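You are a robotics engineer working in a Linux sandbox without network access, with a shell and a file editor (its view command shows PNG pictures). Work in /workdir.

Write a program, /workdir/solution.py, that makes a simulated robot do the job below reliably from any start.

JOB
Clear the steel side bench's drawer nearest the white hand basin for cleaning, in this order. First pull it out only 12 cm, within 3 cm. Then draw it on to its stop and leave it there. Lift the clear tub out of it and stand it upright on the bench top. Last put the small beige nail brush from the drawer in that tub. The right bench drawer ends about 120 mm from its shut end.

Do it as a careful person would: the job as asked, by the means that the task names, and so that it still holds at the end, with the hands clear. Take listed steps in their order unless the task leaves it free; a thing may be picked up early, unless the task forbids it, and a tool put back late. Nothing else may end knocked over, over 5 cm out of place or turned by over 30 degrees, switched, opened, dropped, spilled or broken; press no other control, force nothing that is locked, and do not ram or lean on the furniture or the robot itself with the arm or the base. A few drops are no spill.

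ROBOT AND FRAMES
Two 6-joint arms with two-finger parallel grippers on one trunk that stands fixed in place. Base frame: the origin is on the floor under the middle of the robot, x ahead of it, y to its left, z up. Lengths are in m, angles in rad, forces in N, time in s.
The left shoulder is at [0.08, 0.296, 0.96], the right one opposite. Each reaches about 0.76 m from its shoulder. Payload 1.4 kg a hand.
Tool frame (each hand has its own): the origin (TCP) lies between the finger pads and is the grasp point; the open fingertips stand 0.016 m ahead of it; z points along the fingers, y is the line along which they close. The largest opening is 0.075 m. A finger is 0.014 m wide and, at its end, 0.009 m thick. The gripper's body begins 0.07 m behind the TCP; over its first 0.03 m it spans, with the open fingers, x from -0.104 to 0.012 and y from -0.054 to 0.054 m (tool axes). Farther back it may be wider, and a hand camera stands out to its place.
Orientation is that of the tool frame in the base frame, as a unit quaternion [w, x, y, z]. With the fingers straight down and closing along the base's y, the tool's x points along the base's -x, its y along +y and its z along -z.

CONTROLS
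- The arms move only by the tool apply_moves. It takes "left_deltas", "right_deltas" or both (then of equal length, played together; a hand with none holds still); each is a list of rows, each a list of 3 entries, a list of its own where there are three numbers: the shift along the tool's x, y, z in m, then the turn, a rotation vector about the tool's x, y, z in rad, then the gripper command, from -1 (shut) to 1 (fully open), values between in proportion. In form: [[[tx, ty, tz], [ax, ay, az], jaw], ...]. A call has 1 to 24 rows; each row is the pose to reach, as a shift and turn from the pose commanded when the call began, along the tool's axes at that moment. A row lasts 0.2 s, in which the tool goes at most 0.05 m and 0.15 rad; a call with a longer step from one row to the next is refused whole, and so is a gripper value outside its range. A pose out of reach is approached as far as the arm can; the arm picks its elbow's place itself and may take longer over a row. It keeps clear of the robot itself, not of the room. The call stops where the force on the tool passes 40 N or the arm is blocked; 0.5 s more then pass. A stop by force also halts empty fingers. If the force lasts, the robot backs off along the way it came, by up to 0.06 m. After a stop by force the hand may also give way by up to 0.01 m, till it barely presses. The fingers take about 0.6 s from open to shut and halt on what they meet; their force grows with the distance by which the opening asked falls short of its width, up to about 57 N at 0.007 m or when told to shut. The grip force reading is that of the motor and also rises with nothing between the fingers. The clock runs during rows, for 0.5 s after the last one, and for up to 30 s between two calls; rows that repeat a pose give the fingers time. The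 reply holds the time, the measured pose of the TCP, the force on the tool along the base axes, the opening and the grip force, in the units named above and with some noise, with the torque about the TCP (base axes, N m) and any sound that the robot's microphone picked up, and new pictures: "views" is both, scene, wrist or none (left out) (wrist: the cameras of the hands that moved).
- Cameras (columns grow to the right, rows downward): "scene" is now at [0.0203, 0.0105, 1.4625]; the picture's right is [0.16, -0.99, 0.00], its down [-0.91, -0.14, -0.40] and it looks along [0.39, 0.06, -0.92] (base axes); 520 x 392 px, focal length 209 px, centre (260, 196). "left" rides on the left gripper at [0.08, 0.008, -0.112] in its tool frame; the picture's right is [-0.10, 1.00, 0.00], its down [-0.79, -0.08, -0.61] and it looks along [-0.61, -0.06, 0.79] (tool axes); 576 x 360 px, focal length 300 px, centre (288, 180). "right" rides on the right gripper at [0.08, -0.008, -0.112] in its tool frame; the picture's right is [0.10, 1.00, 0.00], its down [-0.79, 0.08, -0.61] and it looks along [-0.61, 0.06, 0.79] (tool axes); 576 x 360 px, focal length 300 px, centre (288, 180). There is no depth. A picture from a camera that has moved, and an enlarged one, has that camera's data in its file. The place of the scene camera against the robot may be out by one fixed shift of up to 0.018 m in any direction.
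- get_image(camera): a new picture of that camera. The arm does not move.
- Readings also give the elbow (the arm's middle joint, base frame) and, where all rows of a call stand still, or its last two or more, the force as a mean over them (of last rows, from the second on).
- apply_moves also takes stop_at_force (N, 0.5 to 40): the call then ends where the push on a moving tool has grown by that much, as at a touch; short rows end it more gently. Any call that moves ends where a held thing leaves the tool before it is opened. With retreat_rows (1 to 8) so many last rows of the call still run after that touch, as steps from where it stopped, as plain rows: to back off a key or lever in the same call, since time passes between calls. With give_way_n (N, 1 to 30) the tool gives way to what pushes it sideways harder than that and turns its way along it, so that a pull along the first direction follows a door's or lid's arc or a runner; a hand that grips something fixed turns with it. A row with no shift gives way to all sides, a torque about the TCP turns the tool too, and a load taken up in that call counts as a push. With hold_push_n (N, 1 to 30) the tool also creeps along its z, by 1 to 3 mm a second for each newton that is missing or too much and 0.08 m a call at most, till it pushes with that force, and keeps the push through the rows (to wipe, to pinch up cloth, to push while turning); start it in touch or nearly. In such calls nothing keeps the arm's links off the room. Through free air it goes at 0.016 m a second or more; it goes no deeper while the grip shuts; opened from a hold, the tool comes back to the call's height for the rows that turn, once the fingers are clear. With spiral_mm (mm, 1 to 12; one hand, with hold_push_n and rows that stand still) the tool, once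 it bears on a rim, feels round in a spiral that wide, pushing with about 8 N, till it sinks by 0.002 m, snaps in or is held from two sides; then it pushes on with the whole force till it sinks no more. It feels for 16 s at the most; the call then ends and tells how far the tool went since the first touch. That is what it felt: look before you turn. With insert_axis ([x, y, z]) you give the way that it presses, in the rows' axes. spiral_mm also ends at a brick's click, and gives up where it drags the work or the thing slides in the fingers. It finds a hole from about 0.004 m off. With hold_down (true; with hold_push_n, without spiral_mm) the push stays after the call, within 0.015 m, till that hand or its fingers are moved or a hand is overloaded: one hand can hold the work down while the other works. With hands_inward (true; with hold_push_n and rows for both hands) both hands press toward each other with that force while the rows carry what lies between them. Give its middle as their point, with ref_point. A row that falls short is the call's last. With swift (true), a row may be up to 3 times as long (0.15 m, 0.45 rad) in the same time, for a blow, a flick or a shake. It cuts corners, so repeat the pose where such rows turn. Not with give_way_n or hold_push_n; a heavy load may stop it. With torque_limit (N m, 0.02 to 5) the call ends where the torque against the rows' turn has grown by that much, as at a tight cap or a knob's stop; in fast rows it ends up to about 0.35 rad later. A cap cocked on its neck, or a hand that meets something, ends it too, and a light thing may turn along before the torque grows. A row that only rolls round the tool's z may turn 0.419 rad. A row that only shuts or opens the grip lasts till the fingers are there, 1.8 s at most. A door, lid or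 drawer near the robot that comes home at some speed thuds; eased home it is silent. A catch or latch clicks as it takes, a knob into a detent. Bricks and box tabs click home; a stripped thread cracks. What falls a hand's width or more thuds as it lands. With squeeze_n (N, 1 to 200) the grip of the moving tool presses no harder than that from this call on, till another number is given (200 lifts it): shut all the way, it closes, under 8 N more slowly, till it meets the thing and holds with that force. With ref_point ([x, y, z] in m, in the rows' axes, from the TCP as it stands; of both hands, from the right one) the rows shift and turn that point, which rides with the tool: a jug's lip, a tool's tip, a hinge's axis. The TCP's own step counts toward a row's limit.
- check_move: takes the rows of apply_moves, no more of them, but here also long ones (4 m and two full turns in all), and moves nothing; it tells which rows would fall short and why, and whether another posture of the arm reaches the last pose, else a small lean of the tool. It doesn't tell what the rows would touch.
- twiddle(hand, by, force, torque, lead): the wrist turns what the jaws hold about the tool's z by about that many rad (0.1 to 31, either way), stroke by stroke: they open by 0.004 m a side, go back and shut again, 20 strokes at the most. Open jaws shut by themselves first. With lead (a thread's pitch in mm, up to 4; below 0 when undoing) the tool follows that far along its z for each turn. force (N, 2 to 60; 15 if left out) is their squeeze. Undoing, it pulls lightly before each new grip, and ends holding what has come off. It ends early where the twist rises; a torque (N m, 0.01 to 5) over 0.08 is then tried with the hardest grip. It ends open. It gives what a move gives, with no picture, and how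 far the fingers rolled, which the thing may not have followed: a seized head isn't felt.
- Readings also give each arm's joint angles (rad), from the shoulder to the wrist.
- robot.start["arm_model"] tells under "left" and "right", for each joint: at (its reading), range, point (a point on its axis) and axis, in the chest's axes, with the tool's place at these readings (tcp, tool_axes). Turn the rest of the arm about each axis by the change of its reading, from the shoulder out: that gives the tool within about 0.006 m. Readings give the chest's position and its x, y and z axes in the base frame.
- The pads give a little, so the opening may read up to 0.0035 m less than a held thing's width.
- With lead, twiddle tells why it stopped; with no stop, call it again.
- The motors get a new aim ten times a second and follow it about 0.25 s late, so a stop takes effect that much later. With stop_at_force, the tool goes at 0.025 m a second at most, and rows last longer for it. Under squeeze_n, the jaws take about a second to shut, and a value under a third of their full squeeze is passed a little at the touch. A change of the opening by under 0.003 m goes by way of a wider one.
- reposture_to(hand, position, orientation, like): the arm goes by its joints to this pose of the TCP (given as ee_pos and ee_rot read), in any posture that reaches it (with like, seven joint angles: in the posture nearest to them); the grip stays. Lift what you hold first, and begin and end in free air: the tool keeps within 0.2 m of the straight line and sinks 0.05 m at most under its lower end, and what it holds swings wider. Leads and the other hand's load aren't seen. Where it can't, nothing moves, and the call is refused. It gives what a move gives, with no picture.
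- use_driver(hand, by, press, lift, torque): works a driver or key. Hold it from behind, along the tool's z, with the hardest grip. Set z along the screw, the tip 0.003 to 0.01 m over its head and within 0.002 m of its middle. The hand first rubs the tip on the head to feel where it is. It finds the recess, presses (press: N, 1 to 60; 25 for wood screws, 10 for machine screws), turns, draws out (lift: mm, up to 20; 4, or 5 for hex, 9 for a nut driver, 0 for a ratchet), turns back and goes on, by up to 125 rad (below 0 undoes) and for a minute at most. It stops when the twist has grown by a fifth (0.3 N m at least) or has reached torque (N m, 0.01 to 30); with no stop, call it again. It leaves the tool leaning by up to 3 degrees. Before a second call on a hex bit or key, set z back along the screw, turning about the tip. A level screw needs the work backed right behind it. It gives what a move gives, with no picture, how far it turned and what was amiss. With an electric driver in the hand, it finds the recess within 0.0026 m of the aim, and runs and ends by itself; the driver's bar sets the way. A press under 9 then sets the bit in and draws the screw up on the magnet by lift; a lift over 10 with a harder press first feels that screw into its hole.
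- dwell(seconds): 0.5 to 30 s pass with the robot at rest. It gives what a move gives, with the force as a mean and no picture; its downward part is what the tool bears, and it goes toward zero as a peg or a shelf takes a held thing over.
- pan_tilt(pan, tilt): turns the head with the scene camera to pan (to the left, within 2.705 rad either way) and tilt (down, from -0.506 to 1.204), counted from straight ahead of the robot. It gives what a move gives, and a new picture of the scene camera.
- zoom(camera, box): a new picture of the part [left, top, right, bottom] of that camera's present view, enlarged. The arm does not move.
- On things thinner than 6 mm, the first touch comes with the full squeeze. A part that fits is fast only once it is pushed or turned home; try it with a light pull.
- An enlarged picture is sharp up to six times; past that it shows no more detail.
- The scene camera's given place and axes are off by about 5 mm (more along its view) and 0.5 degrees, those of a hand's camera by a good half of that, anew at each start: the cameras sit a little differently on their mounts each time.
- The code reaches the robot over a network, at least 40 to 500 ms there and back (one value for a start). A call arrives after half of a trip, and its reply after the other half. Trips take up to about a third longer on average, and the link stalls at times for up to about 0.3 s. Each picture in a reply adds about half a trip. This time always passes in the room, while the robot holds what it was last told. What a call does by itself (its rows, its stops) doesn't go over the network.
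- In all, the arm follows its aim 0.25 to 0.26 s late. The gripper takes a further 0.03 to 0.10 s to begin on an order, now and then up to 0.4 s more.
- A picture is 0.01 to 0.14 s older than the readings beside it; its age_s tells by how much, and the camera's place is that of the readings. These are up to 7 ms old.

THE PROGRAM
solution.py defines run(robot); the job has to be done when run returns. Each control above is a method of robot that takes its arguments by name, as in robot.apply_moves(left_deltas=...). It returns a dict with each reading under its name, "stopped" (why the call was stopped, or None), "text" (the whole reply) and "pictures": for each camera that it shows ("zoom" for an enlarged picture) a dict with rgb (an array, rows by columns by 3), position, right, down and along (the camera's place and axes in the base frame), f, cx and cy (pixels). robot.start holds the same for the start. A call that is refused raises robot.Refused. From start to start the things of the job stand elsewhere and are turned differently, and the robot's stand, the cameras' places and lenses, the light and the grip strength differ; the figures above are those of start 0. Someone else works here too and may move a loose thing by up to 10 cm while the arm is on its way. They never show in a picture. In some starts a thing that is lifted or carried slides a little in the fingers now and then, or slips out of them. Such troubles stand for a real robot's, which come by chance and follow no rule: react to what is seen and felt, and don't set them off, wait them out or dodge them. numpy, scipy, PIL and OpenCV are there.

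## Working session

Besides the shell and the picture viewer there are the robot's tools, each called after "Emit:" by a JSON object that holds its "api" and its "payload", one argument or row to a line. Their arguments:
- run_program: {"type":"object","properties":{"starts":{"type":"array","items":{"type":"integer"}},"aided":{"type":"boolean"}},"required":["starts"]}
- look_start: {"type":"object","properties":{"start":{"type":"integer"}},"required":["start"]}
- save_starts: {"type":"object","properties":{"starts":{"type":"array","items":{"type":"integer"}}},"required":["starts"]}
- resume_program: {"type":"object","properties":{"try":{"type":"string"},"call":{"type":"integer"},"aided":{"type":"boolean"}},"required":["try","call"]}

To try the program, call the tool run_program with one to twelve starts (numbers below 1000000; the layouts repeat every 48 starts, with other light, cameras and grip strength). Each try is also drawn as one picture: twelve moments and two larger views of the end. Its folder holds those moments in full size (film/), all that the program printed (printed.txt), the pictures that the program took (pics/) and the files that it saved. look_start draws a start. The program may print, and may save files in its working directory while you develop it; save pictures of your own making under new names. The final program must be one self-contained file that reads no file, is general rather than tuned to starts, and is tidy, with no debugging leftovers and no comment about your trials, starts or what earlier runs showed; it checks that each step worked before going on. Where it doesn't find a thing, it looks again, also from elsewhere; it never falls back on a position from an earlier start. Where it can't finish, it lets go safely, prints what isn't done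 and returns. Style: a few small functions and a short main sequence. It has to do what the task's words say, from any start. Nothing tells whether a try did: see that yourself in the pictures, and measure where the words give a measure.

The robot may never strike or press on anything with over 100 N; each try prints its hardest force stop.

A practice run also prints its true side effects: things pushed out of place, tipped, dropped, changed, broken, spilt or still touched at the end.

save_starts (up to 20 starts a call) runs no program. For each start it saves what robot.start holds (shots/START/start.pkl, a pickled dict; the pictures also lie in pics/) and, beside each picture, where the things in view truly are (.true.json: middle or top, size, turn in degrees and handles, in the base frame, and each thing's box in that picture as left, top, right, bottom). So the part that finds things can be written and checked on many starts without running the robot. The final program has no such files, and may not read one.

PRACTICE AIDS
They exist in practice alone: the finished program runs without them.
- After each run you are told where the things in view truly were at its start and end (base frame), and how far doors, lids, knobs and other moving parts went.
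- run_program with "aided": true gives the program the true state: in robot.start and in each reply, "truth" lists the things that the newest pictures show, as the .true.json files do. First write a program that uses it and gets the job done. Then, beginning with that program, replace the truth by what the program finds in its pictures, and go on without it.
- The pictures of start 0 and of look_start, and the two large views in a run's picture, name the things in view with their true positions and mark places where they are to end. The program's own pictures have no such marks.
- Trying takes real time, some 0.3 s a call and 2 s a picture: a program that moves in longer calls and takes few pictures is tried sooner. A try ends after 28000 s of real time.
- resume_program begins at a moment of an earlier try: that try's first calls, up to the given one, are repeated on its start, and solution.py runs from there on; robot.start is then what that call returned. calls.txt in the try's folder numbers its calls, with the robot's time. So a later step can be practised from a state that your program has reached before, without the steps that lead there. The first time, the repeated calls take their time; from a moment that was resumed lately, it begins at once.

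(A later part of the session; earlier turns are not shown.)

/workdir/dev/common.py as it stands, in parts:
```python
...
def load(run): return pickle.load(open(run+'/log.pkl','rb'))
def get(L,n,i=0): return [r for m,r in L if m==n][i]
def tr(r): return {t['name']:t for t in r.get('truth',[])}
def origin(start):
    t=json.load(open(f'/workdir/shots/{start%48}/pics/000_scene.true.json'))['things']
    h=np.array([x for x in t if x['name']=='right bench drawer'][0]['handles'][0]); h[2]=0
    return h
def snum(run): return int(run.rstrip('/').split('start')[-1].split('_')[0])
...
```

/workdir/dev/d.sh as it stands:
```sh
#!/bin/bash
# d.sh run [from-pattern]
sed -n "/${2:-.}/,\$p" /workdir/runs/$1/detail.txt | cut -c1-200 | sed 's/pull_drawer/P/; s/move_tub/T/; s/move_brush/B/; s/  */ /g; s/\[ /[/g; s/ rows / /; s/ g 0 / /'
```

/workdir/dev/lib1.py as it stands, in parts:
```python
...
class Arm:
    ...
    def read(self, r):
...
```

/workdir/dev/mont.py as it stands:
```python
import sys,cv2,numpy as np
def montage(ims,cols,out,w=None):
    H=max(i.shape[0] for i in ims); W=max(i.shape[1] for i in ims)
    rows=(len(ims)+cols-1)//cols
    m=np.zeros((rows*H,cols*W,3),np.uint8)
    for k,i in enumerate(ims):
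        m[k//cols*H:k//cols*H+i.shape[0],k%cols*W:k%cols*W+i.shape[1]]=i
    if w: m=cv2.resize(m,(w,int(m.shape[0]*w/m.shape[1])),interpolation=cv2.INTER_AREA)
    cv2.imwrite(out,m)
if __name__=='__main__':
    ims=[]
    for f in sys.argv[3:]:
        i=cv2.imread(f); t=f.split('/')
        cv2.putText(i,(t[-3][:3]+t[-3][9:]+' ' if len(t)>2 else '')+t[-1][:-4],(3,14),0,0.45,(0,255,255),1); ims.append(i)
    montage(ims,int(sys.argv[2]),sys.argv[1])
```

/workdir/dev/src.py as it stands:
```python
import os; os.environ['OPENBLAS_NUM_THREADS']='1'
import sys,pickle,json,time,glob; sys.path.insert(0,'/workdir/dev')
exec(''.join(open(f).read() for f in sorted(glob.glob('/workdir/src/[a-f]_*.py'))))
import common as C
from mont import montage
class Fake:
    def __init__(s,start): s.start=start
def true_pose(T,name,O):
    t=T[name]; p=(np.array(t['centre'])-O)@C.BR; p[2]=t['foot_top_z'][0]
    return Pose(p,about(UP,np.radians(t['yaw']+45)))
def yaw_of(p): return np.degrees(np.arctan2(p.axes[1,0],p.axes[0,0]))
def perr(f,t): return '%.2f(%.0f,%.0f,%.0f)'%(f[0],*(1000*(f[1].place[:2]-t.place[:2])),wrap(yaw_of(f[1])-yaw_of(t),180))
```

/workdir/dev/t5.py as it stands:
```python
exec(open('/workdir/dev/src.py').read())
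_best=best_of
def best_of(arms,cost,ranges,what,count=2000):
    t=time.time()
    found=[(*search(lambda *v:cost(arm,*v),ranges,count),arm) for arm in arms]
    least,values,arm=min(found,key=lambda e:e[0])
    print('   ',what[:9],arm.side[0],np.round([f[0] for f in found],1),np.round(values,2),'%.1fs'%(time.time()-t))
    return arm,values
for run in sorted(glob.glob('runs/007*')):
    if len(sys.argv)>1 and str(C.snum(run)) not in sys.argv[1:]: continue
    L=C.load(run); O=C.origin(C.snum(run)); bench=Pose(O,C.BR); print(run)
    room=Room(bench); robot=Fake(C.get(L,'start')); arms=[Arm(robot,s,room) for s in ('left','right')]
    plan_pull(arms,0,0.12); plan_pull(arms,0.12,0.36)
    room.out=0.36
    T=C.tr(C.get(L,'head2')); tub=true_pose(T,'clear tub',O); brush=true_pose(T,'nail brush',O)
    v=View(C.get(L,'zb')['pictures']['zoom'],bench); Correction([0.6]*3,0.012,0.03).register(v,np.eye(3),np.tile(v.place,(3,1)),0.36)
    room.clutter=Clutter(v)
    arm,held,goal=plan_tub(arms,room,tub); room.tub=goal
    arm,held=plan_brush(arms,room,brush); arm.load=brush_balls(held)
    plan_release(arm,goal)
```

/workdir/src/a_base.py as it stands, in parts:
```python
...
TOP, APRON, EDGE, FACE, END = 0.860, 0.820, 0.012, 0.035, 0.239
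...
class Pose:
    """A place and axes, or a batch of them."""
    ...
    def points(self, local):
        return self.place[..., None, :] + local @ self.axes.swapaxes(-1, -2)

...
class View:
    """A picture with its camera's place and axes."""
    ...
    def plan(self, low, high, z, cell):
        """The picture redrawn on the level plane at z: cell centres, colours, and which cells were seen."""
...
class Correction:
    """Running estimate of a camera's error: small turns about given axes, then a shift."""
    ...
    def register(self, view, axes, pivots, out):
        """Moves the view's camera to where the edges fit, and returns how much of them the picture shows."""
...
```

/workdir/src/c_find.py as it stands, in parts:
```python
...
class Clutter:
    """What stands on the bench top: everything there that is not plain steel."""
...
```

```bash
cd /workdir; dev/d.sh 014_start26 ; dev/d.sh 014_start3 plan_tub
```

```text
 4 reg 180 [0. 0.7 0.2] [4. -12. 9.]
 4 bench err [2. 1. 0.] -0.0 base [-0.356 -0.551]
 4 search rest 1.2 [0.6 -0.7 -0.34 0.17 -0.28 0.22] 0.5s
 15 #4 rest.travel l 17 f [0 0 3] w 0.0750 at [-0.433 0.013 1.087] lag [-2 1 -2] 0
 15 search plan_pull 0.5 [0.46 -0.19 -0. ] 0.4s
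 15 search plan_pull 0.1 [0.34 -0.19 -0. ] 0.5s
 15 search P 0.2 [0.03 0.04 0.08 0.08 0.1 0.02] 0.7s
 22 #5 P.travel r 23 f [-1 -5 4] w 0.0400 at [-0.018 -0.1 0.784] lag [-2 2 -2] 1
 22 #6 P.move r 1 f [0 -6 5] w 0.0400 at [-0.019 -0.098 0.782] lag [-4 1 -2] 1
 22 reg 125 [-0.2 0.4 0.3 5.1 0.8 4.4] [1. 3. -0.]
 24 #8 P.move r 5 f [-1 -9 6] w 0.0400 at [-0.011 -0.051 0.772] lag [-3 1 -9] 1
 24 reg 121 [-0.1 0.3 0.3 5.2 0.8 4.5] [1. 4. -0.]
 26 #10 P.move r 2 f [-2 -11 6] w 0.0400 at [-0.01 -0.041 0.761] lag [-2 -1 -8] 1
 27 #11 P.move r 4 f [-2 -12 6] w 0.0400 at [-0.001 -0.005 0.752] lag [-2 -1 -11] 1
 29 #12 P.grip r 5 f [-1 -8 4] w 0.0093 g 54 at [-0.002 -0.005 0.752] lag [-1 -1 -11] 1
 32 #13 P.move r 12 f [0 6 0] w 0.0093 g 54 at [0. -0.119 0.751] lag [-3 -6 -11] 2
 34 #14 P.grip r 5 f [0 1 -2] w 0.0393 at [-0.002 -0.124 0.745] lag [-1 -2 -5] 2
 35 #15 P.move r 3 f [0 4 -4] w 0.0393 at [-0.012 -0.161 0.741] lag [2 1 12] 1
 38 reg 188 [0. 0.8 0.2] [-0. -1. 11.]
 38 drawer [53.599 0.114] 0.1133
 38 search plan_pull 0.8 [0.71 -0.47 0. ] 0.3s
 38 search plan_pull 0.0 [0.54 0.06 -0. ] 0.3s
 40 #18 P.move r 7 f [0 4 -5] w 0.0393 at [0.008 -0.203 0.806] lag [1 0 6] 0
 40 reg 98 [0. 0.6 -0. 5.2 1. 4.7] [5. 5. 2.]
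 42 #20 P.move r 5 f [-2 -7 3] w 0.0393 at [0.006 -0.161 0.789] lag [-1 -1 -7] 1
 42 reg 108 [-0. 0.5 -0.1 5.5 1.1 4.6] [6. 6. 3.]
 44 #22 P.move r 2 f [-3 -6 4] w 0.0393 at [0.005 -0.155 0.768] lag [-3 0 -5] 1
 44 #23 P.move r 1 f [0 0 -1] w 0.0393 at [0.001 -0.152 0.77 ] lag [-1 -1 -4] 0
 46 #24 P.move r 4 f [-1 -5 3] w 0.0393 at [0.001 -0.12 0.754] lag [-1 0 -8] 1
 48 #25 P.grip r 5 f [0 -4 2] w 0.0096 g 54 at [0.001 -0.12 0.754] lag [-2 0 -8] 1
 54 #27 P.move r 1 f [-1 4 -2] w 0.0096 g 54 at [0.002 -0.357 0.752] lag [-2 -8 -6] 2
 55 #28 P.move r 1 f [-3 3 0] w 0.0096 g 54 at [0.002 -0.366 0.752] lag [-2 -7 -6] 2
 56 #29 P.move r 1 f [-1 5 0] w 0.0096 g 54 at [0.002 -0.37 0.751] lag [-2 -9 -6] 2
 56 #30 P.move r 1 f [-4 12 -1] w 0.0096 g 54 at [0.001 -0.373 0.75 ] lag [-1 -14 -5] 2
 58 #31 P.grip r 5 f [-1 1 -3] w 0.0397 at [-0.001 -0.386 0.744] lag [0 -2 2] 1
 59 #32 P.move r 3 f [-1 1 -3] w 0.0397 at [0. -0.417 0.761] lag [1 0 4] 1
 62 reg 194 [-0. 0.7 0.1] [-1. 1. 10.]
 62 drawer [50.996 0.362] 0.36
 62 search rest 0.2 [-0.08 -0.03 -0.05 -0.02 0. -0.01] 0.4s
 67 #35 T.rest.rest.travel r 20 f [0 1 -3] w 0.0397 at [0.208 -0.628 1.081] lag [1 -2 4] 0
 67 reg 161 [-0. 0.7 0.1] [-1. 1. 10.]
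 67 reg 198 [-0. 0.6 0.1] [-2. 1. 10.]
 67 find clear tub head 0.681 0.69 [0.096 -0.056 0.681] 90 err [-3. -1. 0.] 1 tilt 0
 67 search plan_tub 1.1 [7.97 0.93 -0.02 -0.1 0.13 0.38] 5.4s
 67 search plan_tub 110.1 [0.28 1.1 -0.02 -0.09 0.08 0.45] 6.2s
 67 search approach 0.1 [0.06 0.01 -0.01 0. -0.1 0.01] 0.5s
 82 #38 T.approach.travel l 19 f [-6 -2 2] w 0.0551 at [0.032 -0.135 0.845] lag [3 -1 -1] 1
 82 #39 T.approach.move l 1 f [-2 0 0] w 0.0551 at [0.035 -0.136 0.846] lag [3 -2 -2] 1
 82 reg 66 [0.2 0.1 -0. -0.6 2.2 -2.6] [3. -5. -1.]
 82 find clear tub hand 0.681 0.33 [0.098 -0.054 0.681] 90 err [-1. 1. 0.] 1 tilt 0
 82 reg 148 [-0.1 0.6 0.1] [-3. 2. 10.]
 82 find clear tub head 0.681 0.17 [0.076 -0.076 0.681] 12 err [-23. -21. 0.] -77 tilt 0
 86 #42 T.move l 2 f [-8 -4 3] w 0.0551 at [0.041 -0.139 0.846] lag [-1 1 -5] 1
 87 #43 T.move l 1 f [-3 -1 -1] w 0.0551 at [0.038 -0.135 0.845] lag [-1 2 -6] 1
 89 #44 T.move l 10 f [-13 -4 3] w 0.0551 at [0.1 -0.131 0.757] lag [0 -2 -6] 1
 90 #45 T.move l 1 f [-7 -3 2] w 0.0551 at [0.101 -0.134 0.757] lag [-1 -3 -7] 1
 92 #46 T.grip l 5 f [-4 -1 3] w 0.0171 g 54 at [0.102 -0.131 0.758] lag [-1 -6 -8] 2
 93 #47 T.move l 1 f [-2 -1 0] w 0.0169 g 54 at [0.101 -0.13 0.759] lag [-1 -7 5] 2
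 94 #48 T.move l 1 f [7 3 -4] w 0.0172 g 54 at [0.097 -0.133 0.764] lag [3 -6 13] 2
 94 #49 T.move l 1 f [8 4 -6] w 0.0172 g 54 at [0.098 -0.133 0.765] lag [7 -4 20] 2
 95 #50 T.move l 1 f [-5 -2 -3] w 0.0172 g 54 at [0.098 -0.133 0.765] lag [12 -2 27] 3
 96 #51 T.move l 1 f [12 5 -6] w 0.0171 g 54 at [0.098 -0.133 0.767] lag [15 0 32] 4
 97 #52 T.move l 3 f [12 3 -6] w 0.0171 g 54 at [0.099 -0.177 0.768] lag [18 4 36] 6
 101 #53 T.move l 14 f [-2 -1 -3] w 0.0171 g 54 at [0.109 -0.172 0.992] lag [10 3 21] 5
 102 #54 T.move l 2 f [-8 -2 -6] w 0.0171 g 54 at [0.099 -0.173 0.953] lag [13 3 46] 7
 103 #55 T.move l 2 f [-6 -1 -6] w 0.0171 g 54 at [0.105 -0.173 0.983] lag [10 3 40] 7
 107 #56 T.move l 20 f [2 2 -4] w 0.0171 g 54 at [-0.069 0.055 0.98 ] lag [7 9 38] 7
 109 #57 T.move l 7 f [-1 -2 -2] w 0.0171 g 55 at [-0.073 0.058 0.945] lag [8 12 20] 6
 111 #58 T.grip l 5 f [0 -2 -1] w 0.0547 at [-0.065 0.066 0.955] lag [1 3 10] 2
 114 #59 T.move l 9 f [8 6 3] w 0.0547 at [-0.122 0.044 1.046] lag [-4 -2 2] 0
 114 search rest 0.2 [0.11 -0.15 0.05 0. 0.03 -0.02] 0.6s
 118 #60 B.rest.rest.travel l 13 f [2 2 3] w 0.0547 at [-0.432 0.017 1.09 ] lag [-3 -2 -5] 1
 118 reg 162 [-0.1 0.6 0. ] [-3. 1. 10.]
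 118 find clear tub head 0.86 0.58 [-0.102 0.12 0.86 ] 111 err [-3. -4. 0.] 0 tilt 0
 118 reg 215 [-0.1 0.6 0. ] [-3. 1. 10.]
 118 find nail brush head 0.681 0.49 [-0.072 -0.094 0.681] 126 err [-10. -10. 0.] 4 tilt 0
 118 search plan_brush 0.1 [0.45 0.15 0.16 0. ] 1.4s
 118 search plan_brush 3.9 [-0.19 0.73 -0.12 0. ] 1.3s
 118 search approach 0.4 [0.25 -0.18 0.11 0.15 -0.09 0.02] 0.6s
 130 #64 B.approach.travel l 5 f [-9 -4 0] w 0.0657 at [-0.092 -0.091 0.828] lag [2 -1 -4] 1
 131 #65 B.approach.move l 1 f [-5 -2 1] w 0.0657 at [-0.09 -0.091 0.823] lag [3 -1 -3] 1
 131 reg 74 [-0.2 -0. -0.1 -0.4 1.4 -3.1] [4. -7. -0.]
 131 find nail brush hand 0.681 0.53 [-0.062 -0.086 0.681] 123 err [-0. -2. 0.] 1 tilt 0
 131 reg 188 [-0.1 0.6 0. ] [-4. 1. 10.]
 131 find nail brush head 0.681 0.37 [-0.07 -0.092 0.681] 123 err [-8. -8. 0.] 1 tilt 0
 134 #68 B.move l 2 f [-8 -4 0] w 0.0657 at [-0.076 -0.084 0.824] lag [0 1 -3] 0
 136 #69 B.move l 10 f [0 0 1] w 0.0657 at [-0.06 -0.081 0.715] lag [-2 -3 -11] 2
 137 #70 B.move l 1 f [5 2 3] w 0.0657 at [-0.06 -0.087 0.705] lag [-3 -2 -10] 1
 139 #71 B.grip l 5 f [0 0 4] w 0.0359 g 54 at [-0.06 -0.088 0.704] lag [-4 -1 -9] 1
 142 #72 B.move l 10 f [0 0 -3] w 0.0359 g 54 at [-0.088 -0.088 0.801] lag [6 5 12] 2
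 144 #73 B.move l 8 f [-10 -5 -5] w 0.0359 g 54 at [-0.081 -0.083 0.974] lag [-1 0 -2] 0
 144 search plan_release 1.0 [-0.24 0.51 -0.6 -0. -0.03 0.06] 1.3s
 144 search B 1.0 [-0.18 -0.54 0.55 -0.34 -0.22 0. ] 0.7s
 154 #75 B.travel l 10 f [-1 -2 0] w 0.0359 g 54 at [-0.085 0.125 1.003] lag [4 1 -2] 0
 155 #76 B.move l 1 f [-8 -7 -3] w 0.0359 g 54 at [-0.082 0.125 1.001] lag [4 1 -1] 1
 155 reg 24 [-0.2 -0. -0.1 -0.4 1.4 -3.1] [4. -7. -0.]
 155 find clear tub hand 0.86 0.17 [-0.094 0.13 0.86 ] 114 err [5. 6. 0.] 3 tilt 0
 155 reg 156 [-0.1 0.6 0. ] [-3. 1. 10.]
 155 find clear tub head 0.86 0.41 [-0.1 0.12 0.86] 111 err [-1. -4. 0.] 0 tilt 0
 158 #79 B.move l 1 f [-9 -9 -6] w 0.0359 g 54 at [-0.078 0.127 1.001] lag [3 0 -1] 1
 160 #80 B.move l 7 f [2 3 1] w 0.0359 g 54 at [-0.073 0.132 0.925] lag [-3 -6 -4] 1
 161 #81 B.move l 1 f [5 6 2] w 0.0359 g 54 at [-0.077 0.127 0.924] lag [-5 -7 -6] 2
 163 #82 B.grip l 5 f [6 5 2] w 0.0498 at [-0.078 0.127 0.923] lag [-4 -7 -5] 2
 165 #83 B.move l 8 f [-6 -7 -3] w 0.0498 at [-0.083 0.122 1.013] lag [1 -2 -6] 1
 165 search rest 0.3 [0.18 -0.01 0.02 -0.02 0.05 -0.1 ] 0.6s
 169 #84 B.rest.rest.travel l 15 f [3 2 3] w 0.0498 at [-0.434 0.014 1.087] lag [-1 0 -2] 0
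 169 reg 163 [-0.1 0.6 0. ] [-4. 1. 10.]
 169 find clear tub head 0.86 0.58 [-0.108 0.114 0.86 ] 111 err [-2. -5. 0.] 0 tilt 0
 169 reg 166 [-0.1 0.6 0. ] [-4. 1. 11.]
 169 find nail brush head 0.86 0.53 [-0.076 0.128 0.86 ] 111 err [-5. -6. -4.] 2 tilt 0
 63 search plan_tub 1.4 [6.46 0.91 -0.02 -0.11 0.13 0.8 ] 3.8s
 63 search plan_tub 65.7 [7.34 1.1 -0.02 -0.13 0.08 -0.16] 3.9s
 63 search approach 0.4 [0.21 -0.28 -0.18 -0.01 -0.02 -0.08] 0.5s
 81 #38 T.approach.travel l 10 f [-3 -1 2] w 0.0552 at [-0.038 -0.064 0.846] lag [5 -3 -1] 1
 82 #39 T.approach.move l 1 f [-1 0 1] w 0.0552 at [-0.031 -0.067 0.847] lag [2 -3 -3] 1
 82 reg 82 [-0.1 0.8 -0.2 -0.6 0.5 2.5] [15. 7. -4.]
 82 find clear tub hand 0.681 0.23 [0.046 -0.002 0.681] 72 err [-5. 18. 0.] -90 tilt 0
 82 reg 185 [-0.4 0.3 -0.3] [-1. 3. 7.]
 82 find clear tub head 0.681 0.38 [0.048 -0.02 0.681] 162 err [-3. -0. 0.] 0 tilt 0
 85 #42 T.move l 2 f [9 5 -2] w 0.0552 at [-0.032 -0.075 0.834] lag [1 0 8] 1
 86 #43 T.move l 1 f [0 1 -2] w 0.0552 at [-0.034 -0.073 0.844] lag [2 1 8] 1
 88 #44 T.move l 10 f [-7 -2 2] w 0.0552 at [0.025 -0.089 0.767] lag [4 -1 -3] 0
 89 #45 T.move l 1 f [-3 0 3] w 0.0552 at [0.028 -0.09 0.758] lag [3 -2 -5] 0
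 91 #46 T.grip l 5 f [-6 -1 2] w 0.0169 g 52 at [0.031 -0.087 0.761] lag [1 -5 -8] 1
 92 #47 T.move l 1 f [-1 1 -2] w 0.0169 g 52 at [0.031 -0.087 0.762] lag [0 -5 5] 1
 92 #48 T.move l 1 f [1 1 -3] w 0.0168 g 52 at [0.027 -0.088 0.765] lag [4 -4 15] 1
 93 #49 T.move l 1 f [4 2 -5] w 0.0168 g 52 at [0.027 -0.089 0.769] lag [8 -2 21] 2
 94 #50 T.move l 1 f [1 0 -5] w 0.0168 g 52 at [0.026 -0.088 0.769] lag [12 -1 28] 3
 95 #51 T.move l 1 f [2 1 -6] w 0.0168 g 52 at [0.027 -0.089 0.769] lag [16 1 34] 5
 96 #52 T.move l 6 f [7 3 -1] w 0.0163 g 52 at [0.04 -0.166 0.79 ] lag [7 -3 19] 3
 98 #53 T.move l 2 f [11 3 0] w 0.0163 g 52 at [0.04 -0.167 0.79 ] lag [-3 -6 4] 1
 98 #54 T.move l 2 f [3 0 -1] w 0.0163 g 52 at [0.039 -0.167 0.788] lag [-11 -8 -9] 4
 100 #55 T.move l 2 f [2 1 2] w 0.0163 g 52 at [0.038 -0.168 0.788] lag [-18 -9 -22] 6
 100 #56 T.move l 1 f [2 1 4] w 0.0163 g 52 at [0.037 -0.169 0.787] lag [-24 -9 -34] 7
 102 TEXT stopped in row 8 (left hand): the held thing left the tool; the commanded pose is now the measured one
 102 FAILED the left arm was stopped (stopped in row 8 (left hand): the held thing left the tool; the commanded pose is now the measured one)
```

```bash
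cd /workdir; cat > dev/tr.py <<'E'
"""tr.py run name [from to]: truth of a thing over the calls"""
exec(open('/workdir/dev/src.py').read())
L=C.load('runs/'+sys.argv[1]); O=C.origin(C.snum(sys.argv[1])); a,b=map(int,sys.argv[3:5]) if len(sys.argv)>3 else (0,999)
for i,(n,r) in enumerate(L):
    T=C.tr(r)
    if a<=i<=b and sys.argv[2] in T:
        t=T[sys.argv[2]]; print(i,n[-22:],np.round((np.array(t['centre'])-O)@C.BR,3),t['foot_top_z'],round(t['yaw']+45),t['tilt'])
E
python3 dev/tr.py 014_start3 'clear tub' 44 60;  python3 dev/tr.py 014_start26 'clear tub' 44 60; python3 -c "
exec(open('/workdir/dev/src.py').read())
L=C.load('runs/014_start3'); print(L[50][1]['truth'])"
```

```text
44 move_tub.move [ 0.051 -0.02   0.731] [0.681, 0.781] 162 0
45 move_tub.move [ 0.051 -0.02   0.731] [0.681, 0.781] 162 0
46 move_tub.grip [ 0.052 -0.025  0.732] [0.68, 0.784] 161 1
47 move_tub.move [ 0.052 -0.025  0.732] [0.68, 0.784] 161 1
48 move_tub.move [ 0.047 -0.027  0.734] [0.679, 0.789] 161 2
49 move_tub.move [ 0.045 -0.028  0.735] [0.679, 0.791] 162 3
50 move_tub.move [ 0.045 -0.028  0.735] [0.679, 0.791] 162 3
51 move_tub.move [ 0.045 -0.028  0.735] [0.679, 0.792] 162 4
52 move_tub.move [ 0.051 -0.098  0.731] [0.681, 0.781] 162 0
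53 move_tub.move [ 0.051 -0.099  0.731] [0.681, 0.781] 163 0
54 move_tub.move [ 0.051 -0.099  0.731] [0.681, 0.781] 163 0
55 move_tub.move [ 0.05  -0.1    0.731] [0.681, 0.781] 162 0
56 move_tub.move [ 0.05  -0.101  0.731] [0.681, 0.781] 161 0
57 move_tub.move [ 0.011 -0.11   0.731] [0.681, 0.781] 161 0
44 move_tub.move [ 0.099 -0.055  0.731] [0.681, 0.781] 89 0
45 move_tub.move [ 0.099 -0.055  0.731] [0.681, 0.781] 89 0
46 move_tub.grip [ 0.1   -0.052  0.732] [0.681, 0.783] 89 1
47 move_tub.move [ 0.1   -0.052  0.732] [0.68, 0.783] 89 1
48 move_tub.move [ 0.093 -0.054  0.734] [0.679, 0.789] 89 3
49 move_tub.move [ 0.093 -0.055  0.735] [0.679, 0.79] 90 3
50 move_tub.move [ 0.093 -0.055  0.735] [0.679, 0.791] 90 3
51 move_tub.move [ 0.093 -0.055  0.735] [0.679, 0.791] 90 3
52 move_tub.move [ 0.095 -0.1    0.735] [0.679, 0.792] 89 3
53 move_tub.move [ 0.107 -0.097  0.961] [0.905, 1.016] 90 3
54 move_tub.move [ 0.094 -0.1    0.921] [0.861, 0.98] 90 5
55 move_tub.move [ 0.102 -0.098  0.951] [0.898, 1.005] 90 2
56 move_tub.move [-0.098  0.122  0.951] [0.895, 1.006] 112 3
57 move_tub.move [-0.1    0.126  0.916] [0.86, 0.973] 111 3
58 move_tub.grip [-0.099  0.124  0.91 ] [0.86, 0.96] 111 0
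59 move_tub.move [-0.099  0.124  0.91 ] [0.86, 0.96] 111 0
60 brush.rest.rest.travel [-0.099  0.124  0.91 ] [0.86, 0.96] 111 0
[{'name': 'right bench drawer', 'centre': [0.533, -0.042, 0.714], 'handles': [[0.387, -0.187, 0.75]], 'moves': 'slides', 'axis': [-0.71, -0.71, 0.0], 'now': 0.36, 'shut_open': [0.0, 0.36]}, {'name': 'clear tub', 'centre': [0.653, 0.016, 0.735], 'size': [0.176, 0.162, 0.1], 'yaw': 117.0, 'tilt': 3, 'foot_top_z': [0.679, 0.791]}, {'name': 'nail brush', 'centre': [0.392, 0.0, 0.698], 'size': [0.095, 0.036, 0.034], 'yaw': 155.0, 'tilt': 0, 'foot_top_z': [0.681, 0.715]}]
```

Emit:
{"api": "look_start", "payload": {
  "start": 44
}}

```text
t: 0.0
left_ee_pos: [0.3059, 0.298, 0.885]
left_ee_rot: [0.001, 0.005, 1.0, -0.003]
left_wrist_force: [-0.7, -0.5, -0.3]
left_wrist_torque: [0.0, -0.01, 0.02]
left_width: 0.0749
left_gripper_force: 0.0
left_joint angles: [0.005, 0.136, 0.0, 2.065, 0.937, 1.564, -0.005]
left_elbow: [0.1183, 0.3001, 1.2223]
right_ee_pos: [0.397, -0.2971, 0.8845]
right_ee_rot: [0.0, -0.004, 1.0, 0.004]
right_wrist_force: [-0.2, -0.1, -0.5]
right_wrist_torque: [-0.05, 0.01, 0.03]
right_width: 0.075
right_gripper_force: 0.0
right_joint angles: [0.005, 0.468, 0.0, 1.628, 1.045, 1.562, -0.003]
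right_elbow: [0.1991, -0.2975, 1.1945]
chest position: [0.0001, -0.0001, 0.9599]
chest axes: [[1.0, 0.0, 0.0], [0.0, 1.0, 0.0], [0.0, 0.0, 1.0]]
head pan, tilt: [0.456, 0.871]
pictures: runs/015_start44/pics/000_scene.png, runs/015_start44/pics/000_right.png, runs/015_start44/pics/000_left.png
```

```bash
cd /workdir; python3 - <<'E'
exec(open('/workdir/dev/src.py').read())
for s in range(48):
    O=C.origin(s); print(s, np.round((-O@C.BR)[:2],3), end=' | ')
print()
t=json.load(open('shots/44/pics/000_scene.true.json'))['things']; O=C.origin(44)
for x in t: print(x, np.round((np.array(x.get('centre',x.get('top')))-O)@C.BR,3))
st=pickle.load(open('shots/44/start.pkl','rb')); print(st['arm_model']['left'])
E
```

```text
0 [-0.456 -0.45 ] | 1 [-0.456 -0.501] | 2 [-0.406 -0.501] | 3 [-0.406 -0.501] | 4 [-0.456 -0.45 ] | 5 [-0.506 -0.451] | 6 [-0.456 -0.45 ] | 7 [-0.456 -0.45 ] | 8 [-0.456 -0.501] | 9 [-0.456 -0.45 ] | 10 [-0.406 -0.501] | 11 [-0.456 -0.45 ] | 12 [-0.456 -0.45 ] | 13 [-0.506 -0.451] | 14 [-0.406 -0.451] | 15 [-0.456 -0.45 ] | 16 [-0.456 -0.501] | 17 [-0.456 -0.45 ] | 18 [-0.456 -0.45 ] | 19 [-0.556 -0.451] | 20 [-0.506 -0.501] | 21 [-0.556 -0.451] | 22 [-0.406 -0.501] | 23 [-0.406 -0.451] | 24 [-0.456 -0.45 ] | 25 [-0.406 -0.501] | 26 [-0.356 -0.551] | 27 [-0.406 -0.451] | 28 [-0.456 -0.45 ] | 29 [-0.456 -0.45 ] | 30 [-0.406 -0.501] | 31 [-0.456 -0.45 ] | 32 [-0.406 -0.501] | 33 [-0.456 -0.45 ] | 34 [-0.456 -0.45 ] | 35 [-0.406 -0.501] | 36 [-0.356 -0.551] | 37 [-0.456 -0.501] | 38 [-0.456 -0.45 ] | 39 [-0.456 -0.501] | 40 [-0.506 -0.501] | 41 [-0.406 -0.451] | 42 [-0.356 -0.551] | 43 [-0.456 -0.501] | 44 [-0.656 -0.451] | 45 [-0.456 -0.45 ] | 46 [-0.456 -0.45 ] | 47 [-0.456 -0.501] | 
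{'name': 'right bench drawer', 'centre': [0.929, 0.001, 0.714], 'handles': [[0.783, -0.145, 0.75]], 'moves': 'slides', 'axis': [-0.71, -0.71, 0.0], 'now': 0.0, 'shut_open': [0.0, 0.36], 'box': [320, 179, 400, 215]} [0.    0.206 0.714]
{'name': 'side bench', 'top': [0.686, 0.403, 0.86], 'size': [0.56, 1.1], 'yaw': -135.0} [-0.456  0.319  0.86 ]
{'name': 'flour scoop', 'centre': [0.466, 0.45, 0.887], 'size': [0.219, 0.075, 0.041], 'yaw': -43.0, 'tilt': 3, 'foot_top_z': [0.86, 0.913], 'handles': [[0.515, 0.405, 0.887]], 'box': [188, 183, 216, 194]} [-0.645  0.197  0.887]
{'name': 'tray of chicken breast', 'centre': [0.304, 0.61, 0.884], 'size': [0.215, 0.15, 0.048], 'yaw': -47.0, 'tilt': 0, 'foot_top_z': [0.86, 0.908], 'box': [171, 189, 185, 209]} [-0.873  0.195  0.884]
{'name': 'left bench drawer', 'centre': [0.354, 0.575, 0.714], 'handles': [[0.209, 0.429, 0.75]], 'moves': 'slides', 'axis': [-0.71, -0.71, 0.0], 'now': 0.0, 'shut_open': [0.0, 0.36], 'box': [127, 226, 238, 267]} [-0.812  0.206  0.714]
{'name': 'steel pan', 'centre': [0.638, 0.28, 0.91], 'size': [0.325, 0.265, 0.1], 'yaw': -45.0, 'tilt': 0, 'foot_top_z': [0.86, 0.96], 'box': [227, 132, 321, 198]} [-0.403  0.198  0.91 ]
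{'name': 'middle bench drawer', 'centre': [0.641, 0.288, 0.714], 'handles': [[0.496, 0.142, 0.75]], 'moves': 'slides', 'axis': [-0.71, -0.71, 0.0], 'now': 0.0, 'shut_open': [0.0, 0.36], 'box': [238, 200, 325, 238]} [-0.407  0.206  0.714]
{'at': [0.00454, 0.13683, 0.0, 2.06525, 0.93724, 1.56451, -0.00559], 'range': [[-2.58309, 3.01942], [-1.53589, 2.05949], [0.0, 0.0], [0.03491, 3.05433], [-1.53589, 1.53589], [0.03491, 3.10669], [-2.05949, 2.05949]], 'point': [[0.06, 0.3, -0.0409], [0.08, 0.2999, 0.0], [0.08, 0.2999, 0.0], [0.116, 0.2997, 0.2615], [0.3492, 0.2987, 0.1654], [0.3889, 0.2985, 0.0915], [0.3494, 0.2985, 0.0561]], 'axis': [[0.0, 0.0, -1.0], [0.0045, 1.0, 0.0], [0.0, 0.0, 0.0], [0.0045, 1.0, 0.0], [0.0045, 1.0, 0.0], [1.0, -0.0045, 0.0023], [-0.0023, 0.0063, 1.0]], 'slides': [False, False, False, False, False, False, False], 'tcp': [0.3057, 0.2981, -0.075], 'tool_axes': [[-0.9999, 0.0101, -0.0023], [0.0101, 0.9999, -0.0063], [0.0023, -0.0063, -1.0]]}
```

View /workdir/runs/015_start44/pics/000_scene.png

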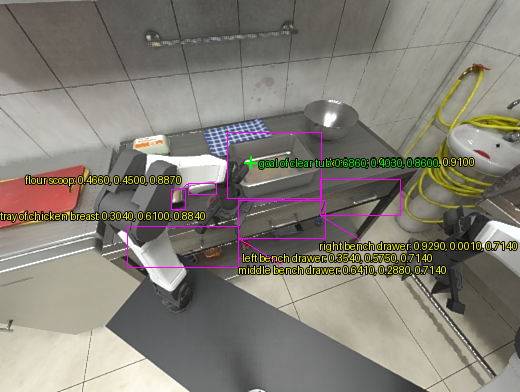

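```bash
cd /workdir; python3 - <<'E'
exec(open('/workdir/dev/src.py').read())
for run in sorted(glob.glob('runs/007*')+glob.glob('runs/009*7')):
    L=C.load(run); O=C.origin(C.snum(run)); T=C.tr(C.get(L,'head2'))
    t=true_pose(T,'clear tub',O); b=true_pose(T,'nail brush',O)
    print(run[9:],np.round((-O@C.BR)[:2],2),'tub',t.place[:2],round(yaw_of(t)),'brush',b.place[:2],round(yaw_of(b)))
E
python3 dev/t5.py 19 21 44 5 20
```

```text
start14 [-0.41 -0.45] tub [ 0.041 -0.195] -100 brush [-0.127 -0.216] -99
start19 [-0.56 -0.45] tub [ 0.056 -0.039] -168 brush [-0.12  -0.247] -138
start2 [-0.41 -0.5 ] tub [ 0.074 -0.113] 78 brush [-0.114 -0.221] 125
start20 [-0.51 -0.5 ] tub [ 0.044 -0.076] 165 brush [-0.026 -0.247] 6
start21 [-0.56 -0.45] tub [ 0.076 -0.045] -97 brush [-0.105 -0.146] 8
start26 [-0.36 -0.55] tub [ 0.099 -0.055] 89 brush [-0.062 -0.086] -58
start3 [-0.41 -0.5 ] tub [ 0.051 -0.02 ] 162 brush [-0.129 -0.224] -160
start36 [-0.36 -0.55] tub [ 0.051 -0.045] -9 brush [-0.024 -0.202] -106
start4 [-0.46 -0.45] tub [ 0.09  -0.153] -95 brush [-0.117 -0.134] -83
start42 [-0.36 -0.55] tub [ 0.052 -0.042] 116 brush [-0.132 -0.194] -9
start44 [-0.66 -0.45] tub [ 0.046 -0.183] -160 brush [-0.134 -0.163] 141
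start5 [-0.51 -0.45] tub [ 0.039 -0.037] 11 brush [-0.144 -0.073] 60
start7 [-0.46 -0.45] tub [ 0.05  -0.216] 137 brush [-0.122 -0.145] 60
runs/007_start19
    pull the  r [49.  0.] [ 0.42 -0.1  -0.  ] 0.6s
    pull the  r [104.2   0. ] [ 0.44 -0.   -0.  ] 0.6s
    move the  r [200.6  19.1] [ 3.71  1.1  -0.02 -0.13  0.08  0.16] 7.8s
    take the  r [13.5  4.2] [ 0.81  0.11 -0.06 -0.02] 2.5s
    put the b r [1.3] [-2.21  1.31 -0.04  0.01  0.02  0.08] 1.4s
runs/007_start20
    pull the  r [2.  0.1] [ 0.38 -0.22  0.  ] 0.6s
    pull the  r [31.9  0. ] [0.44 0.   0.  ] 0.6s
    move the  l [39.6 62.4] [ 6.39  1.1  -0.02 -0.11  0.12  0.54] 8.0s
    take the  r [8.1 3.6] [-1.    0.46 -0.07  0.  ] 2.4s
    put the b r [3.2] [-2.34  1.5   0.4   0.01  0.04  0.06] 1.4s
runs/007_start21
    pull the  r [48.8  0. ] [ 0.41 -0.09 -0.  ] 0.6s
    pull the  r [104.1   0. ] [ 0.44  0.01 -0.  ] 0.6s
    move the  r [188.9  21.8] [ 5.53  1.1  -0.02 -0.13  0.08  1.  ] 8.5s
    take the  l [1.8 2.2] [-0.89  0.62  0.12 -0.01] 2.5s
    put the b l [1.4] [ 1.27  1.   -0.13  0.01 -0.    0.08] 1.4s
runs/007_start44
    pull the  r [240.1   0.5] [ 0.37 -0.52 -0.02] 0.6s
    pull the  r [318.4   0. ] [ 0.41 -0.01 -0.  ] 0.6s
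    move the  r [380.5  58.1] [ 2.71  1.1  -0.02 -0.12  0.08  1.36] 7.8s
    take the  r [14.7  2.7] [ 0.41 -0.15  0.22 -0.01] 2.5s
    put the b r [1.7] [ 2.71  1.39 -0.    0.02 -0.01  0.09] 1.2s
runs/007_start5
    pull the  r [1.9 0. ] [0.45 0.01 0.  ] 0.4s
    pull the  r [47.8  0. ] [ 0.44  0.   -0.  ] 0.5s
    move the  r [63.8 12.7] [ 1.31  1.1  -0.02 -0.12  0.08  0.09] 7.6s
    take the  r [9.7 3.7] [-0.29  0.36  0.6   0.02] 2.3s
    put the b r [1.2] [ 1.19  1.32 -0.04  0.   -0.02  0.07] 1.3s
```

```bash
cd /workdir; dev/d.sh 014_start1 plan_tub; python3 dev/tr.py 014_start1 'clear tub' 44 70; ls runs/014_start1/film | tail -4
```

```text
 63 search plan_tub 4.4 [7.56 1.06 -0.02 -0.14 0.1 0.95] 6.6s
 63 search plan_tub 77.2 [8. 1.1 -0.02 -0.13 0.08 0.78] 8.5s
 63 search approach 0.1 [0.04 -0.02 -0.1 -0.07 -0.04 -0.05] 0.7s
 80 #38 T.approach.travel l 3 f [-5 0 2] w 0.0552 at [-0.027 -0.226 0.835] lag [1 0 0] 0
 81 #39 T.approach.move l 1 f [-4 1 1] w 0.0552 at [-0.025 -0.225 0.837] lag [0 0 -2] 1
 81 reg 58 [0.1 0.2 0.1 1.5 2.5 -0. ] [1. -6. -1.]
 81 find clear tub hand 0.681 0.33 [0.028 -0.152 0.681] 9 err [5. -16. 0.] -89 tilt 0
 81 reg 152 [-0.2 -0.1 -0.1] [4. 7. -7.]
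 81 find clear tub head 0.681 0.21 [0.024 -0.136 0.681] 99 err [1. 0. 0.] 1 tilt 0
 84 #42 T.move l 2 f [-8 0 2] w 0.0552 at [-0.022 -0.239 0.836] lag [3 -3 -2] 0
 85 #43 T.move l 1 f [-9 1 2] w 0.0552 at [-0.017 -0.24 0.836] lag [2 -4 -3] 1
 87 #44 T.move l 9 f [-11 -1 3] w 0.0552 at [0.053 -0.237 0.762] lag [-1 2 -9] 1
 88 #45 T.move l 1 f [-7 0 2] w 0.0552 at [0.051 -0.23 0.752] lag [-1 2 -5] 1
 90 #46 T.grip l 5 f [-6 -1 3] w 0.0167 g 56 at [0.051 -0.227 0.753] lag [-1 -1 -6] 2
 90 #47 T.move l 1 f [9 0 -4] w 0.0166 g 56 at [0.051 -0.227 0.754] lag [-1 -1 7] 1
 91 #48 T.move l 1 f [0 0 -2] w 0.0165 g 56 at [0.045 -0.229 0.758] lag [4 1 16] 1
 92 #49 T.move l 1 f [0 0 -4] w 0.0165 g 56 at [0.046 -0.227 0.759] lag [9 1 24] 3
 93 #50 T.move l 1 f [10 0 -6] w 0.0165 g 56 at [0.046 -0.228 0.761] lag [14 2 30] 4
 94 #51 T.move l 1 f [-12 -1 0] w 0.0165 g 56 at [0.048 -0.229 0.763] lag [17 3 34] 5
 94 #52 T.move l 1 f [-9 0 0] w 0.0165 g 56 at [0.052 -0.228 0.769] lag [16 4 31] 5
 98 #53 T.move l 14 f [-14 0 -6] w 0.0165 g 56 at [0.061 -0.227 0.983] lag [7 4 20] 4
 99 #54 T.move l 1 f [19 1 -1] w 0.0165 g 56 at [0.05 -0.227 0.952] lag [7 4 39] 6
 100 #55 T.move l 2 f [3 -1 -5] w 0.0165 g 56 at [0.05 -0.227 0.961] lag [8 4 50] 7
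 100 #56 T.move l 1 f [0 0 -6] w 0.0165 g 56 at [0.051 -0.227 0.971] lag [8 3 51] 7
 105 #57 T.move l 22 f [-15 -6 -7] w 0.0165 g 56 at [-0.06 0.075 1.004] lag [0 7 19] 3
 107 #58 T.move l 3 f [-4 -2 -2] w 0.0165 g 56 at [-0.066 0.08 0.975] lag [-1 6 15] 3
 109 #59 T.move l 7 f [10 2 3] w 0.0165 g 56 at [-0.068 0.083 0.938] lag [-1 1 -2] 1
 110 #60 T.grip l 5 f [3 0 0] w 0.0545 at [-0.067 0.083 0.937] lag [-1 1 -1] 1
 113 #61 T.move l 9 f [7 3 2] w 0.0545 at [-0.097 0.023 1.008] lag [-3 -2 5] 0
 113 search rest 0.1 [0. 0.06 -0.13 -0.04 -0.03 0.01] 0.6s
 118 #62 B.rest.rest.travel l 18 f [4 4 4] w 0.0545 at [-0.531 0.067 1.089] lag [-2 -3 -4] 1
 118 reg 142 [-0.2 -0.1 -0.1] [4. 7. -7.]
 118 find clear tub head 0.86 0.62 [-0.14 0.1 0.86] 153 err [-4. -4. 1.] -1 tilt 3
 118 reg 198 [-0.2 -0.1 -0.1] [3. 7. -7.]
 118 find nail brush head 0.681 0.40 [-0.134 -0.084 0.681] 3 err [-0. -3. 0.] 2 tilt 0
 118 FAILED a thing was not found
44 move_tub.move [ 0.024 -0.137  0.731] [0.681, 0.781] -81 0
45 move_tub.move [ 0.024 -0.137  0.731] [0.681, 0.781] -81 0
46 move_tub.grip [ 0.027 -0.146  0.731] [0.681, 0.782] -83 0
47 move_tub.move [ 0.027 -0.146  0.732] [0.681, 0.783] -83 1
48 move_tub.move [ 0.02  -0.148  0.734] [0.679, 0.789] -82 2
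49 move_tub.move [ 0.02  -0.148  0.734] [0.679, 0.79] -82 3
50 move_tub.move [ 0.02  -0.148  0.735] [0.679, 0.79] -82 3
51 move_tub.move [ 0.022 -0.151  0.736] [0.679, 0.793] -82 4
52 move_tub.move [ 0.027 -0.15   0.742] [0.686, 0.798] -82 4
53 move_tub.move [ 0.036 -0.149  0.956] [0.899, 1.014] -82 4
54 move_tub.move [ 0.023 -0.148  0.926] [0.868, 0.983] -82 4
55 move_tub.move [ 0.024 -0.147  0.935] [0.879, 0.991] -82 3
56 move_tub.move [ 0.025 -0.147  0.943] [0.888, 0.998] -82 3
57 move_tub.move [-0.129  0.102  0.979] [0.921, 1.038] -29 5
58 move_tub.move [-0.136  0.103  0.951] [0.896, 1.006] -27 3
59 move_tub.move [-0.137  0.106  0.915] [0.857, 0.973] -27 4
60 move_tub.grip [-0.136  0.104  0.913] [0.859, 0.968] -26 3
61 move_tub.move [-0.136  0.104  0.913] [0.859, 0.968] -26 3
62 brush.rest.rest.travel [-0.136  0.104  0.913] [0.859, 0.968] -26 3
63 verview.look._enlarged [-0.136  0.104  0.913] [0.859, 0.968] -26 3
64 verview.look._enlarged [-0.136  0.104  0.913] [0.859, 0.968] -26 3
08_90s.png
09_105s.png
10_113s.png
11_119s.png
```

```bash
cd /workdir; dev/d.sh 014_start0 plan_tub | head -60; dev/d.sh 014_start2 plan_tub | head -40
```

```text
 70 search plan_tub 3.5 [0.42 1.08 -0.02 -0.08 0.13 0.14] 4.1s
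 70 search plan_tub 13.7 [0.24 1.1 -0.02 -0.12 0.08 1.84] 4.0s
 70 search approach 0.2 [0.06 -0.13 -0.09 -0.08 -0.04 -0.02] 0.4s
 87 #38 T.approach.travel l 7 f [-3 -1 3] w 0.0550 at [0.007 -0.136 0.837] lag [0 -1 -3] 0
 88 #39 T.approach.move l 1 f [-3 0 2] w 0.0550 at [0.008 -0.136 0.836] lag [-1 -2 -5] 0
 88 reg 58 [-0.3 0.6 -0. 0.1 2.7 -4.7] [8. 2. -4.]
 88 find clear tub hand 0.681 0.12 [0.092 -0.126 0.681] 66 err [18. 81. 0.] 63 tilt 0
 88 reg 162 [0.2 -0.1 -0.1] [-3. 2. 3.]
 88 find clear tub head 0.681 0.49 [0.07 -0.206 0.681] 3 err [-4. 1. 0.] 0 tilt 0
 92 #42 T.move l 2 f [7 2 -3] w 0.0550 at [0.004 -0.134 0.814] lag [2 -4 15] 2
 93 #43 T.move l 2 f [5 0 -3] w 0.0550 at [0.009 -0.135 0.84 ] lag [1 -4 9] 1
 94 #44 T.move l 1 f [-1 0 -2] w 0.0550 at [0.007 -0.137 0.836] lag [1 -2 7] 1
 96 #45 T.move l 9 f [-11 0 3] w 0.0550 at [0.079 -0.132 0.771] lag [-1 -1 -8] 1
 97 #46 T.move l 2 f [-9 -1 3] w 0.0550 at [0.077 -0.133 0.755] lag [0 0 -7] 1
 99 #47 T.grip l 5 f [-2 1 3] w 0.0212 g 56 at [0.078 -0.134 0.758] lag [-1 1 -9] 1
 100 #48 T.move l 1 f [7 1 -1] w 0.0205 g 56 at [0.077 -0.134 0.76 ] lag [0 1 2] 1
 101 #49 T.move l 1 f [9 2 -4] w 0.0188 g 57 at [0.076 -0.137 0.766] lag [2 4 8] 2
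 102 #50 T.move l 1 f [-2 0 -2] w 0.0188 g 58 at [0.075 -0.135 0.765] lag [4 5 14] 3
 106 #51 T.move l 15 f [-16 -1 -6] w 0.0170 g 57 at [0.073 -0.124 0.967] lag [9 -4 25] 4
 107 #52 T.move l 2 f [18 3 -1] w 0.0170 g 56 at [0.078 -0.131 0.954] lag [9 -7 47] 7
 108 #53 T.move l 2 f [-4 -1 -5] w 0.0170 g 57 at [0.078 -0.136 0.966] lag [9 -4 57] 8
 109 #54 T.move l 1 f [14 1 -2] w 0.0170 g 58 at [0.08 -0.135 0.987] lag [7 -3 47] 7
 110 #55 T.move l 1 f [10 0 0] w 0.0170 g 57 at [0.078 -0.134 0.977] lag [8 -3 46] 7
 117 #57 T.move l 1 f [-7 -8 -6] w 0.0170 g 57 at [-0.085 0.194 0.998] lag [6 2 25] 4
 118 #58 T.move l 2 f [-6 -7 -3] w 0.0170 g 57 at [-0.085 0.197 0.984] lag [5 4 17] 3
 119 #59 T.move l 1 f [-5 -7 -3] w 0.0170 g 57 at [-0.085 0.197 0.982] lag [4 6 12] 3
 121 #60 T.move l 7 f [4 3 16] w 0.0170 g 58 at [-0.087 0.2 0.985] lag [5 5 -46] 2
 123 #61 T.grip l 5 f [-1 -1 13] w 0.0548 at [-0.087 0.203 0.989] lag [5 2 -50] 3
 125 #62 T.move l 9 f [5 5 1] w 0.0548 at [-0.15 0.19 1.005] lag [-4 -2 5] 0
 125 search rest 0.3 [-0.03 -0.25 -0.11 -0.08 -0.04 0.05] 0.6s
 133 #64 B.rest.rest.travel l 4 f [2 3 4] w 0.0548 at [-0.52 0.115 1.088] lag [-1 -2 -3] 1
 133 reg 142 [0.2 -0.1 -0.1] [-3. 2. 3.]
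 133 find clear tub head 0.86 0.56 [-0.06 0.152 0.86 ] 9 err [-3. -6. 0.] -1 tilt 0
 133 reg 197 [0.2 -0.1 -0.1] [-3. 3. 3.]
 133 find nail brush head 0.681 0.49 [-0.122 -0.19 0.681] 135 err [0. -1. 0.] -10 tilt 0
 133 search plan_brush 1.7 [1. 0.13 0.18 -0.01] 1.4s
 133 search plan_brush 3.6 [0.36 -0.35 -0.19 0.01] 1.4s
 133 search approach 0.2 [0.15 -0.07 -0.07 0.03 0.15 -0.02] 0.7s
 144 #67 B.approach.travel l 23 f [-9 1 0] w 0.0662 at [-0.133 -0.198 0.827] lag [0 -2 -2] 1
 145 #68 B.approach.move l 1 f [-6 1 0] w 0.0662 at [-0.132 -0.199 0.825] lag [-1 -2 -3] 1
 145 reg 78 [0.2 -0.1 -0.2 1. 3.6 -4. ] [-6. 2. -7.]
 145 find nail brush hand 0.681 0.49 [-0.124 -0.178 0.681] 144 err [-2. 11. 0.] -1 tilt 0
 145 reg 157 [0.2 -0.1 -0.1] [-3. 3. 3.]
 145 find nail brush head 0.681 0.14 [-0.138 -0.196 0.681] 102 err [-16. -7. 0.] -43 tilt 0
 145 search plan_brush 2.1 [0.59 0.08 0.31 -0. ] 1.2s
 145 search plan_brush 2.8 [0.64 -0.18 -0.01 0. ] 1.1s
 145 search approach 0.3 [-0.02 -0.21 -0.04 -0.09 0.02 -0.08] 0.6s
 154 #71 B.approach.travel l 13 f [2 -1 0] w 0.0662 at [-0.134 -0.196 0.832] lag [-5 -1 -7] 1
 155 #72 B.approach.move l 1 f [-6 1 1] w 0.0662 at [-0.142 -0.197 0.824] lag [-3 -1 -5] 1
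 155 reg 95 [0.2 -0.1 -0.3 1. 3.7 -4. ] [-7. 2. -7.]
 155 find nail brush hand 0.681 0.58 [-0.12 -0.18 0.681] 141 err [2. 9. 0.] -4 tilt 0
 155 reg 153 [0.2 -0.2 -0.1] [-3. 4. 3.]
 155 find nail brush head 0.681 0.17 [-0.106 -0.18 0.681] 3 err [16. 9. 0.] 38 tilt 0
 158 #75 B.move l 2 f [-5 1 2] w 0.0662 at [-0.14 -0.197 0.824] lag [1 -2 -4] 1
 160 #76 B.move l 10 f [-13 1 20] w 0.0662 at [-0.126 -0.193 0.756] lag [11 8 -51] 3
 160 FAILED the hand met something on its way
 74 search plan_tub 1.6 [7.9 0.92 -0.02 -0.13 0.12 1.13] 5.5s
 74 search plan_tub 54.8 [0. 1.1 -0.02 -0.12 0.08 0.61] 4.1s
 74 search approach 0.2 [0.13 -0.05 -0.01 -0.04 -0.06 0.04] 0.5s
 90 #37 T.approach.travel l 21 f [-8 -1 2] w 0.0550 at [-0.003 -0.18 0.846] lag [4 -2 -2] 1
 91 #38 T.approach.move l 1 f [0 0 0] w 0.0550 at [0.002 -0.18 0.846] lag [2 -3 -3] 1
 91 reg 75 [-0.3 0.7 -0.1 1.3 1.5 -2.2] [11. 6. -3.]
 91 find clear tub hand 0.681 0.27 [0.048 -0.09 0.681] 168 err [-26. 22. 0.] -90 tilt 0
 91 reg 162 [-0.5 0.3 -0.2] [-0. 4. 2.]
 91 find clear tub head 0.681 0.18 [0.066 -0.116 0.681] 165 err [-8. -4. 0.] 87 tilt 0
 91 FAILED a thing was lost from sight
```

```bash
cd /workdir; cat > dev/t12.py <<'E'
exec(open('/workdir/dev/wv.py').read().split("if __name__")[0])
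ims=[]
for run in sorted(glob.glob('runs/007*')):
    L=C.load(run); O=C.origin(C.snum(run)); bench=Pose(O,C.BR)
    v=View(C.get(L,'zb')['pictures']['zoom'],bench); Correction([0.6]*3,0.012,0.03).register(v,np.eye(3),np.tile(v.place,(3,1)),0.36)
    c=Clutter(v); im=v.plan(c.LOW,c.HIGH,TOP,c.CELL)[1][:,:,::-1].astype(np.uint8).copy()
    im[...,2][c.taken>0]+=50
    im=cv2.resize(im,None,fx=2,fy=2,interpolation=cv2.INTER_NEAREST)
    T=C.tr(C.get(L,'zb'))
    for n,t in T.items():
        if 'foot_top_z' in t and t['foot_top_z'][0]>0.85:
            p=true_pose(T,n,O); q=p.points(np.array([[1,1,0],[1,-1,0],[-1,-1,0],[-1,1,0]])*np.array(t['size'])/2)
            cv2.polylines(im,[((q[:,:2]-c.LOW)/c.CELL*2).astype(np.int32)],True,(0,255,0),1)
            if p.place[0]>-0.5: print(run[9:],n,p.place,t['size'],round(yaw_of(p)),t['foot_top_z'])
    ims.append(im[::-1][:,60:].copy())
montage(ims,4,'view/a.png')
E
python3 dev/t12.py
```

```text
start14 steel pan [-0.403  0.198  0.86 ] [0.325, 0.265, 0.1] 0 [0.86, 0.96]
start19 steel pan [-0.403  0.198  0.86 ] [0.325, 0.265, 0.1] 0 [0.86, 0.96]
start2 steel pan [-0.403  0.198  0.86 ] [0.325, 0.265, 0.1] 0 [0.86, 0.96]
start20 steel pan [-0.404  0.199  0.86 ] [0.325, 0.265, 0.1] 0 [0.86, 0.96]
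start21 steel pan [-0.403  0.198  0.86 ] [0.325, 0.265, 0.1] 0 [0.86, 0.96]
start26 steel pan [-0.403  0.198  0.86 ] [0.325, 0.265, 0.1] 0 [0.86, 0.96]
start3 steel pan [-0.403  0.198  0.86 ] [0.325, 0.265, 0.1] 0 [0.86, 0.96]
start36 steel pan [-0.403  0.198  0.86 ] [0.325, 0.265, 0.1] 0 [0.86, 0.96]
start4 steel pan [-0.404  0.199  0.86 ] [0.325, 0.265, 0.1] 0 [0.86, 0.96]
start42 steel pan [-0.403  0.198  0.86 ] [0.325, 0.265, 0.1] 0 [0.86, 0.96]
start44 steel pan [-0.403  0.198  0.86 ] [0.325, 0.265, 0.1] 0 [0.86, 0.96]
start5 steel pan [-0.403  0.198  0.86 ] [0.325, 0.265, 0.1] 0 [0.86, 0.96]
```

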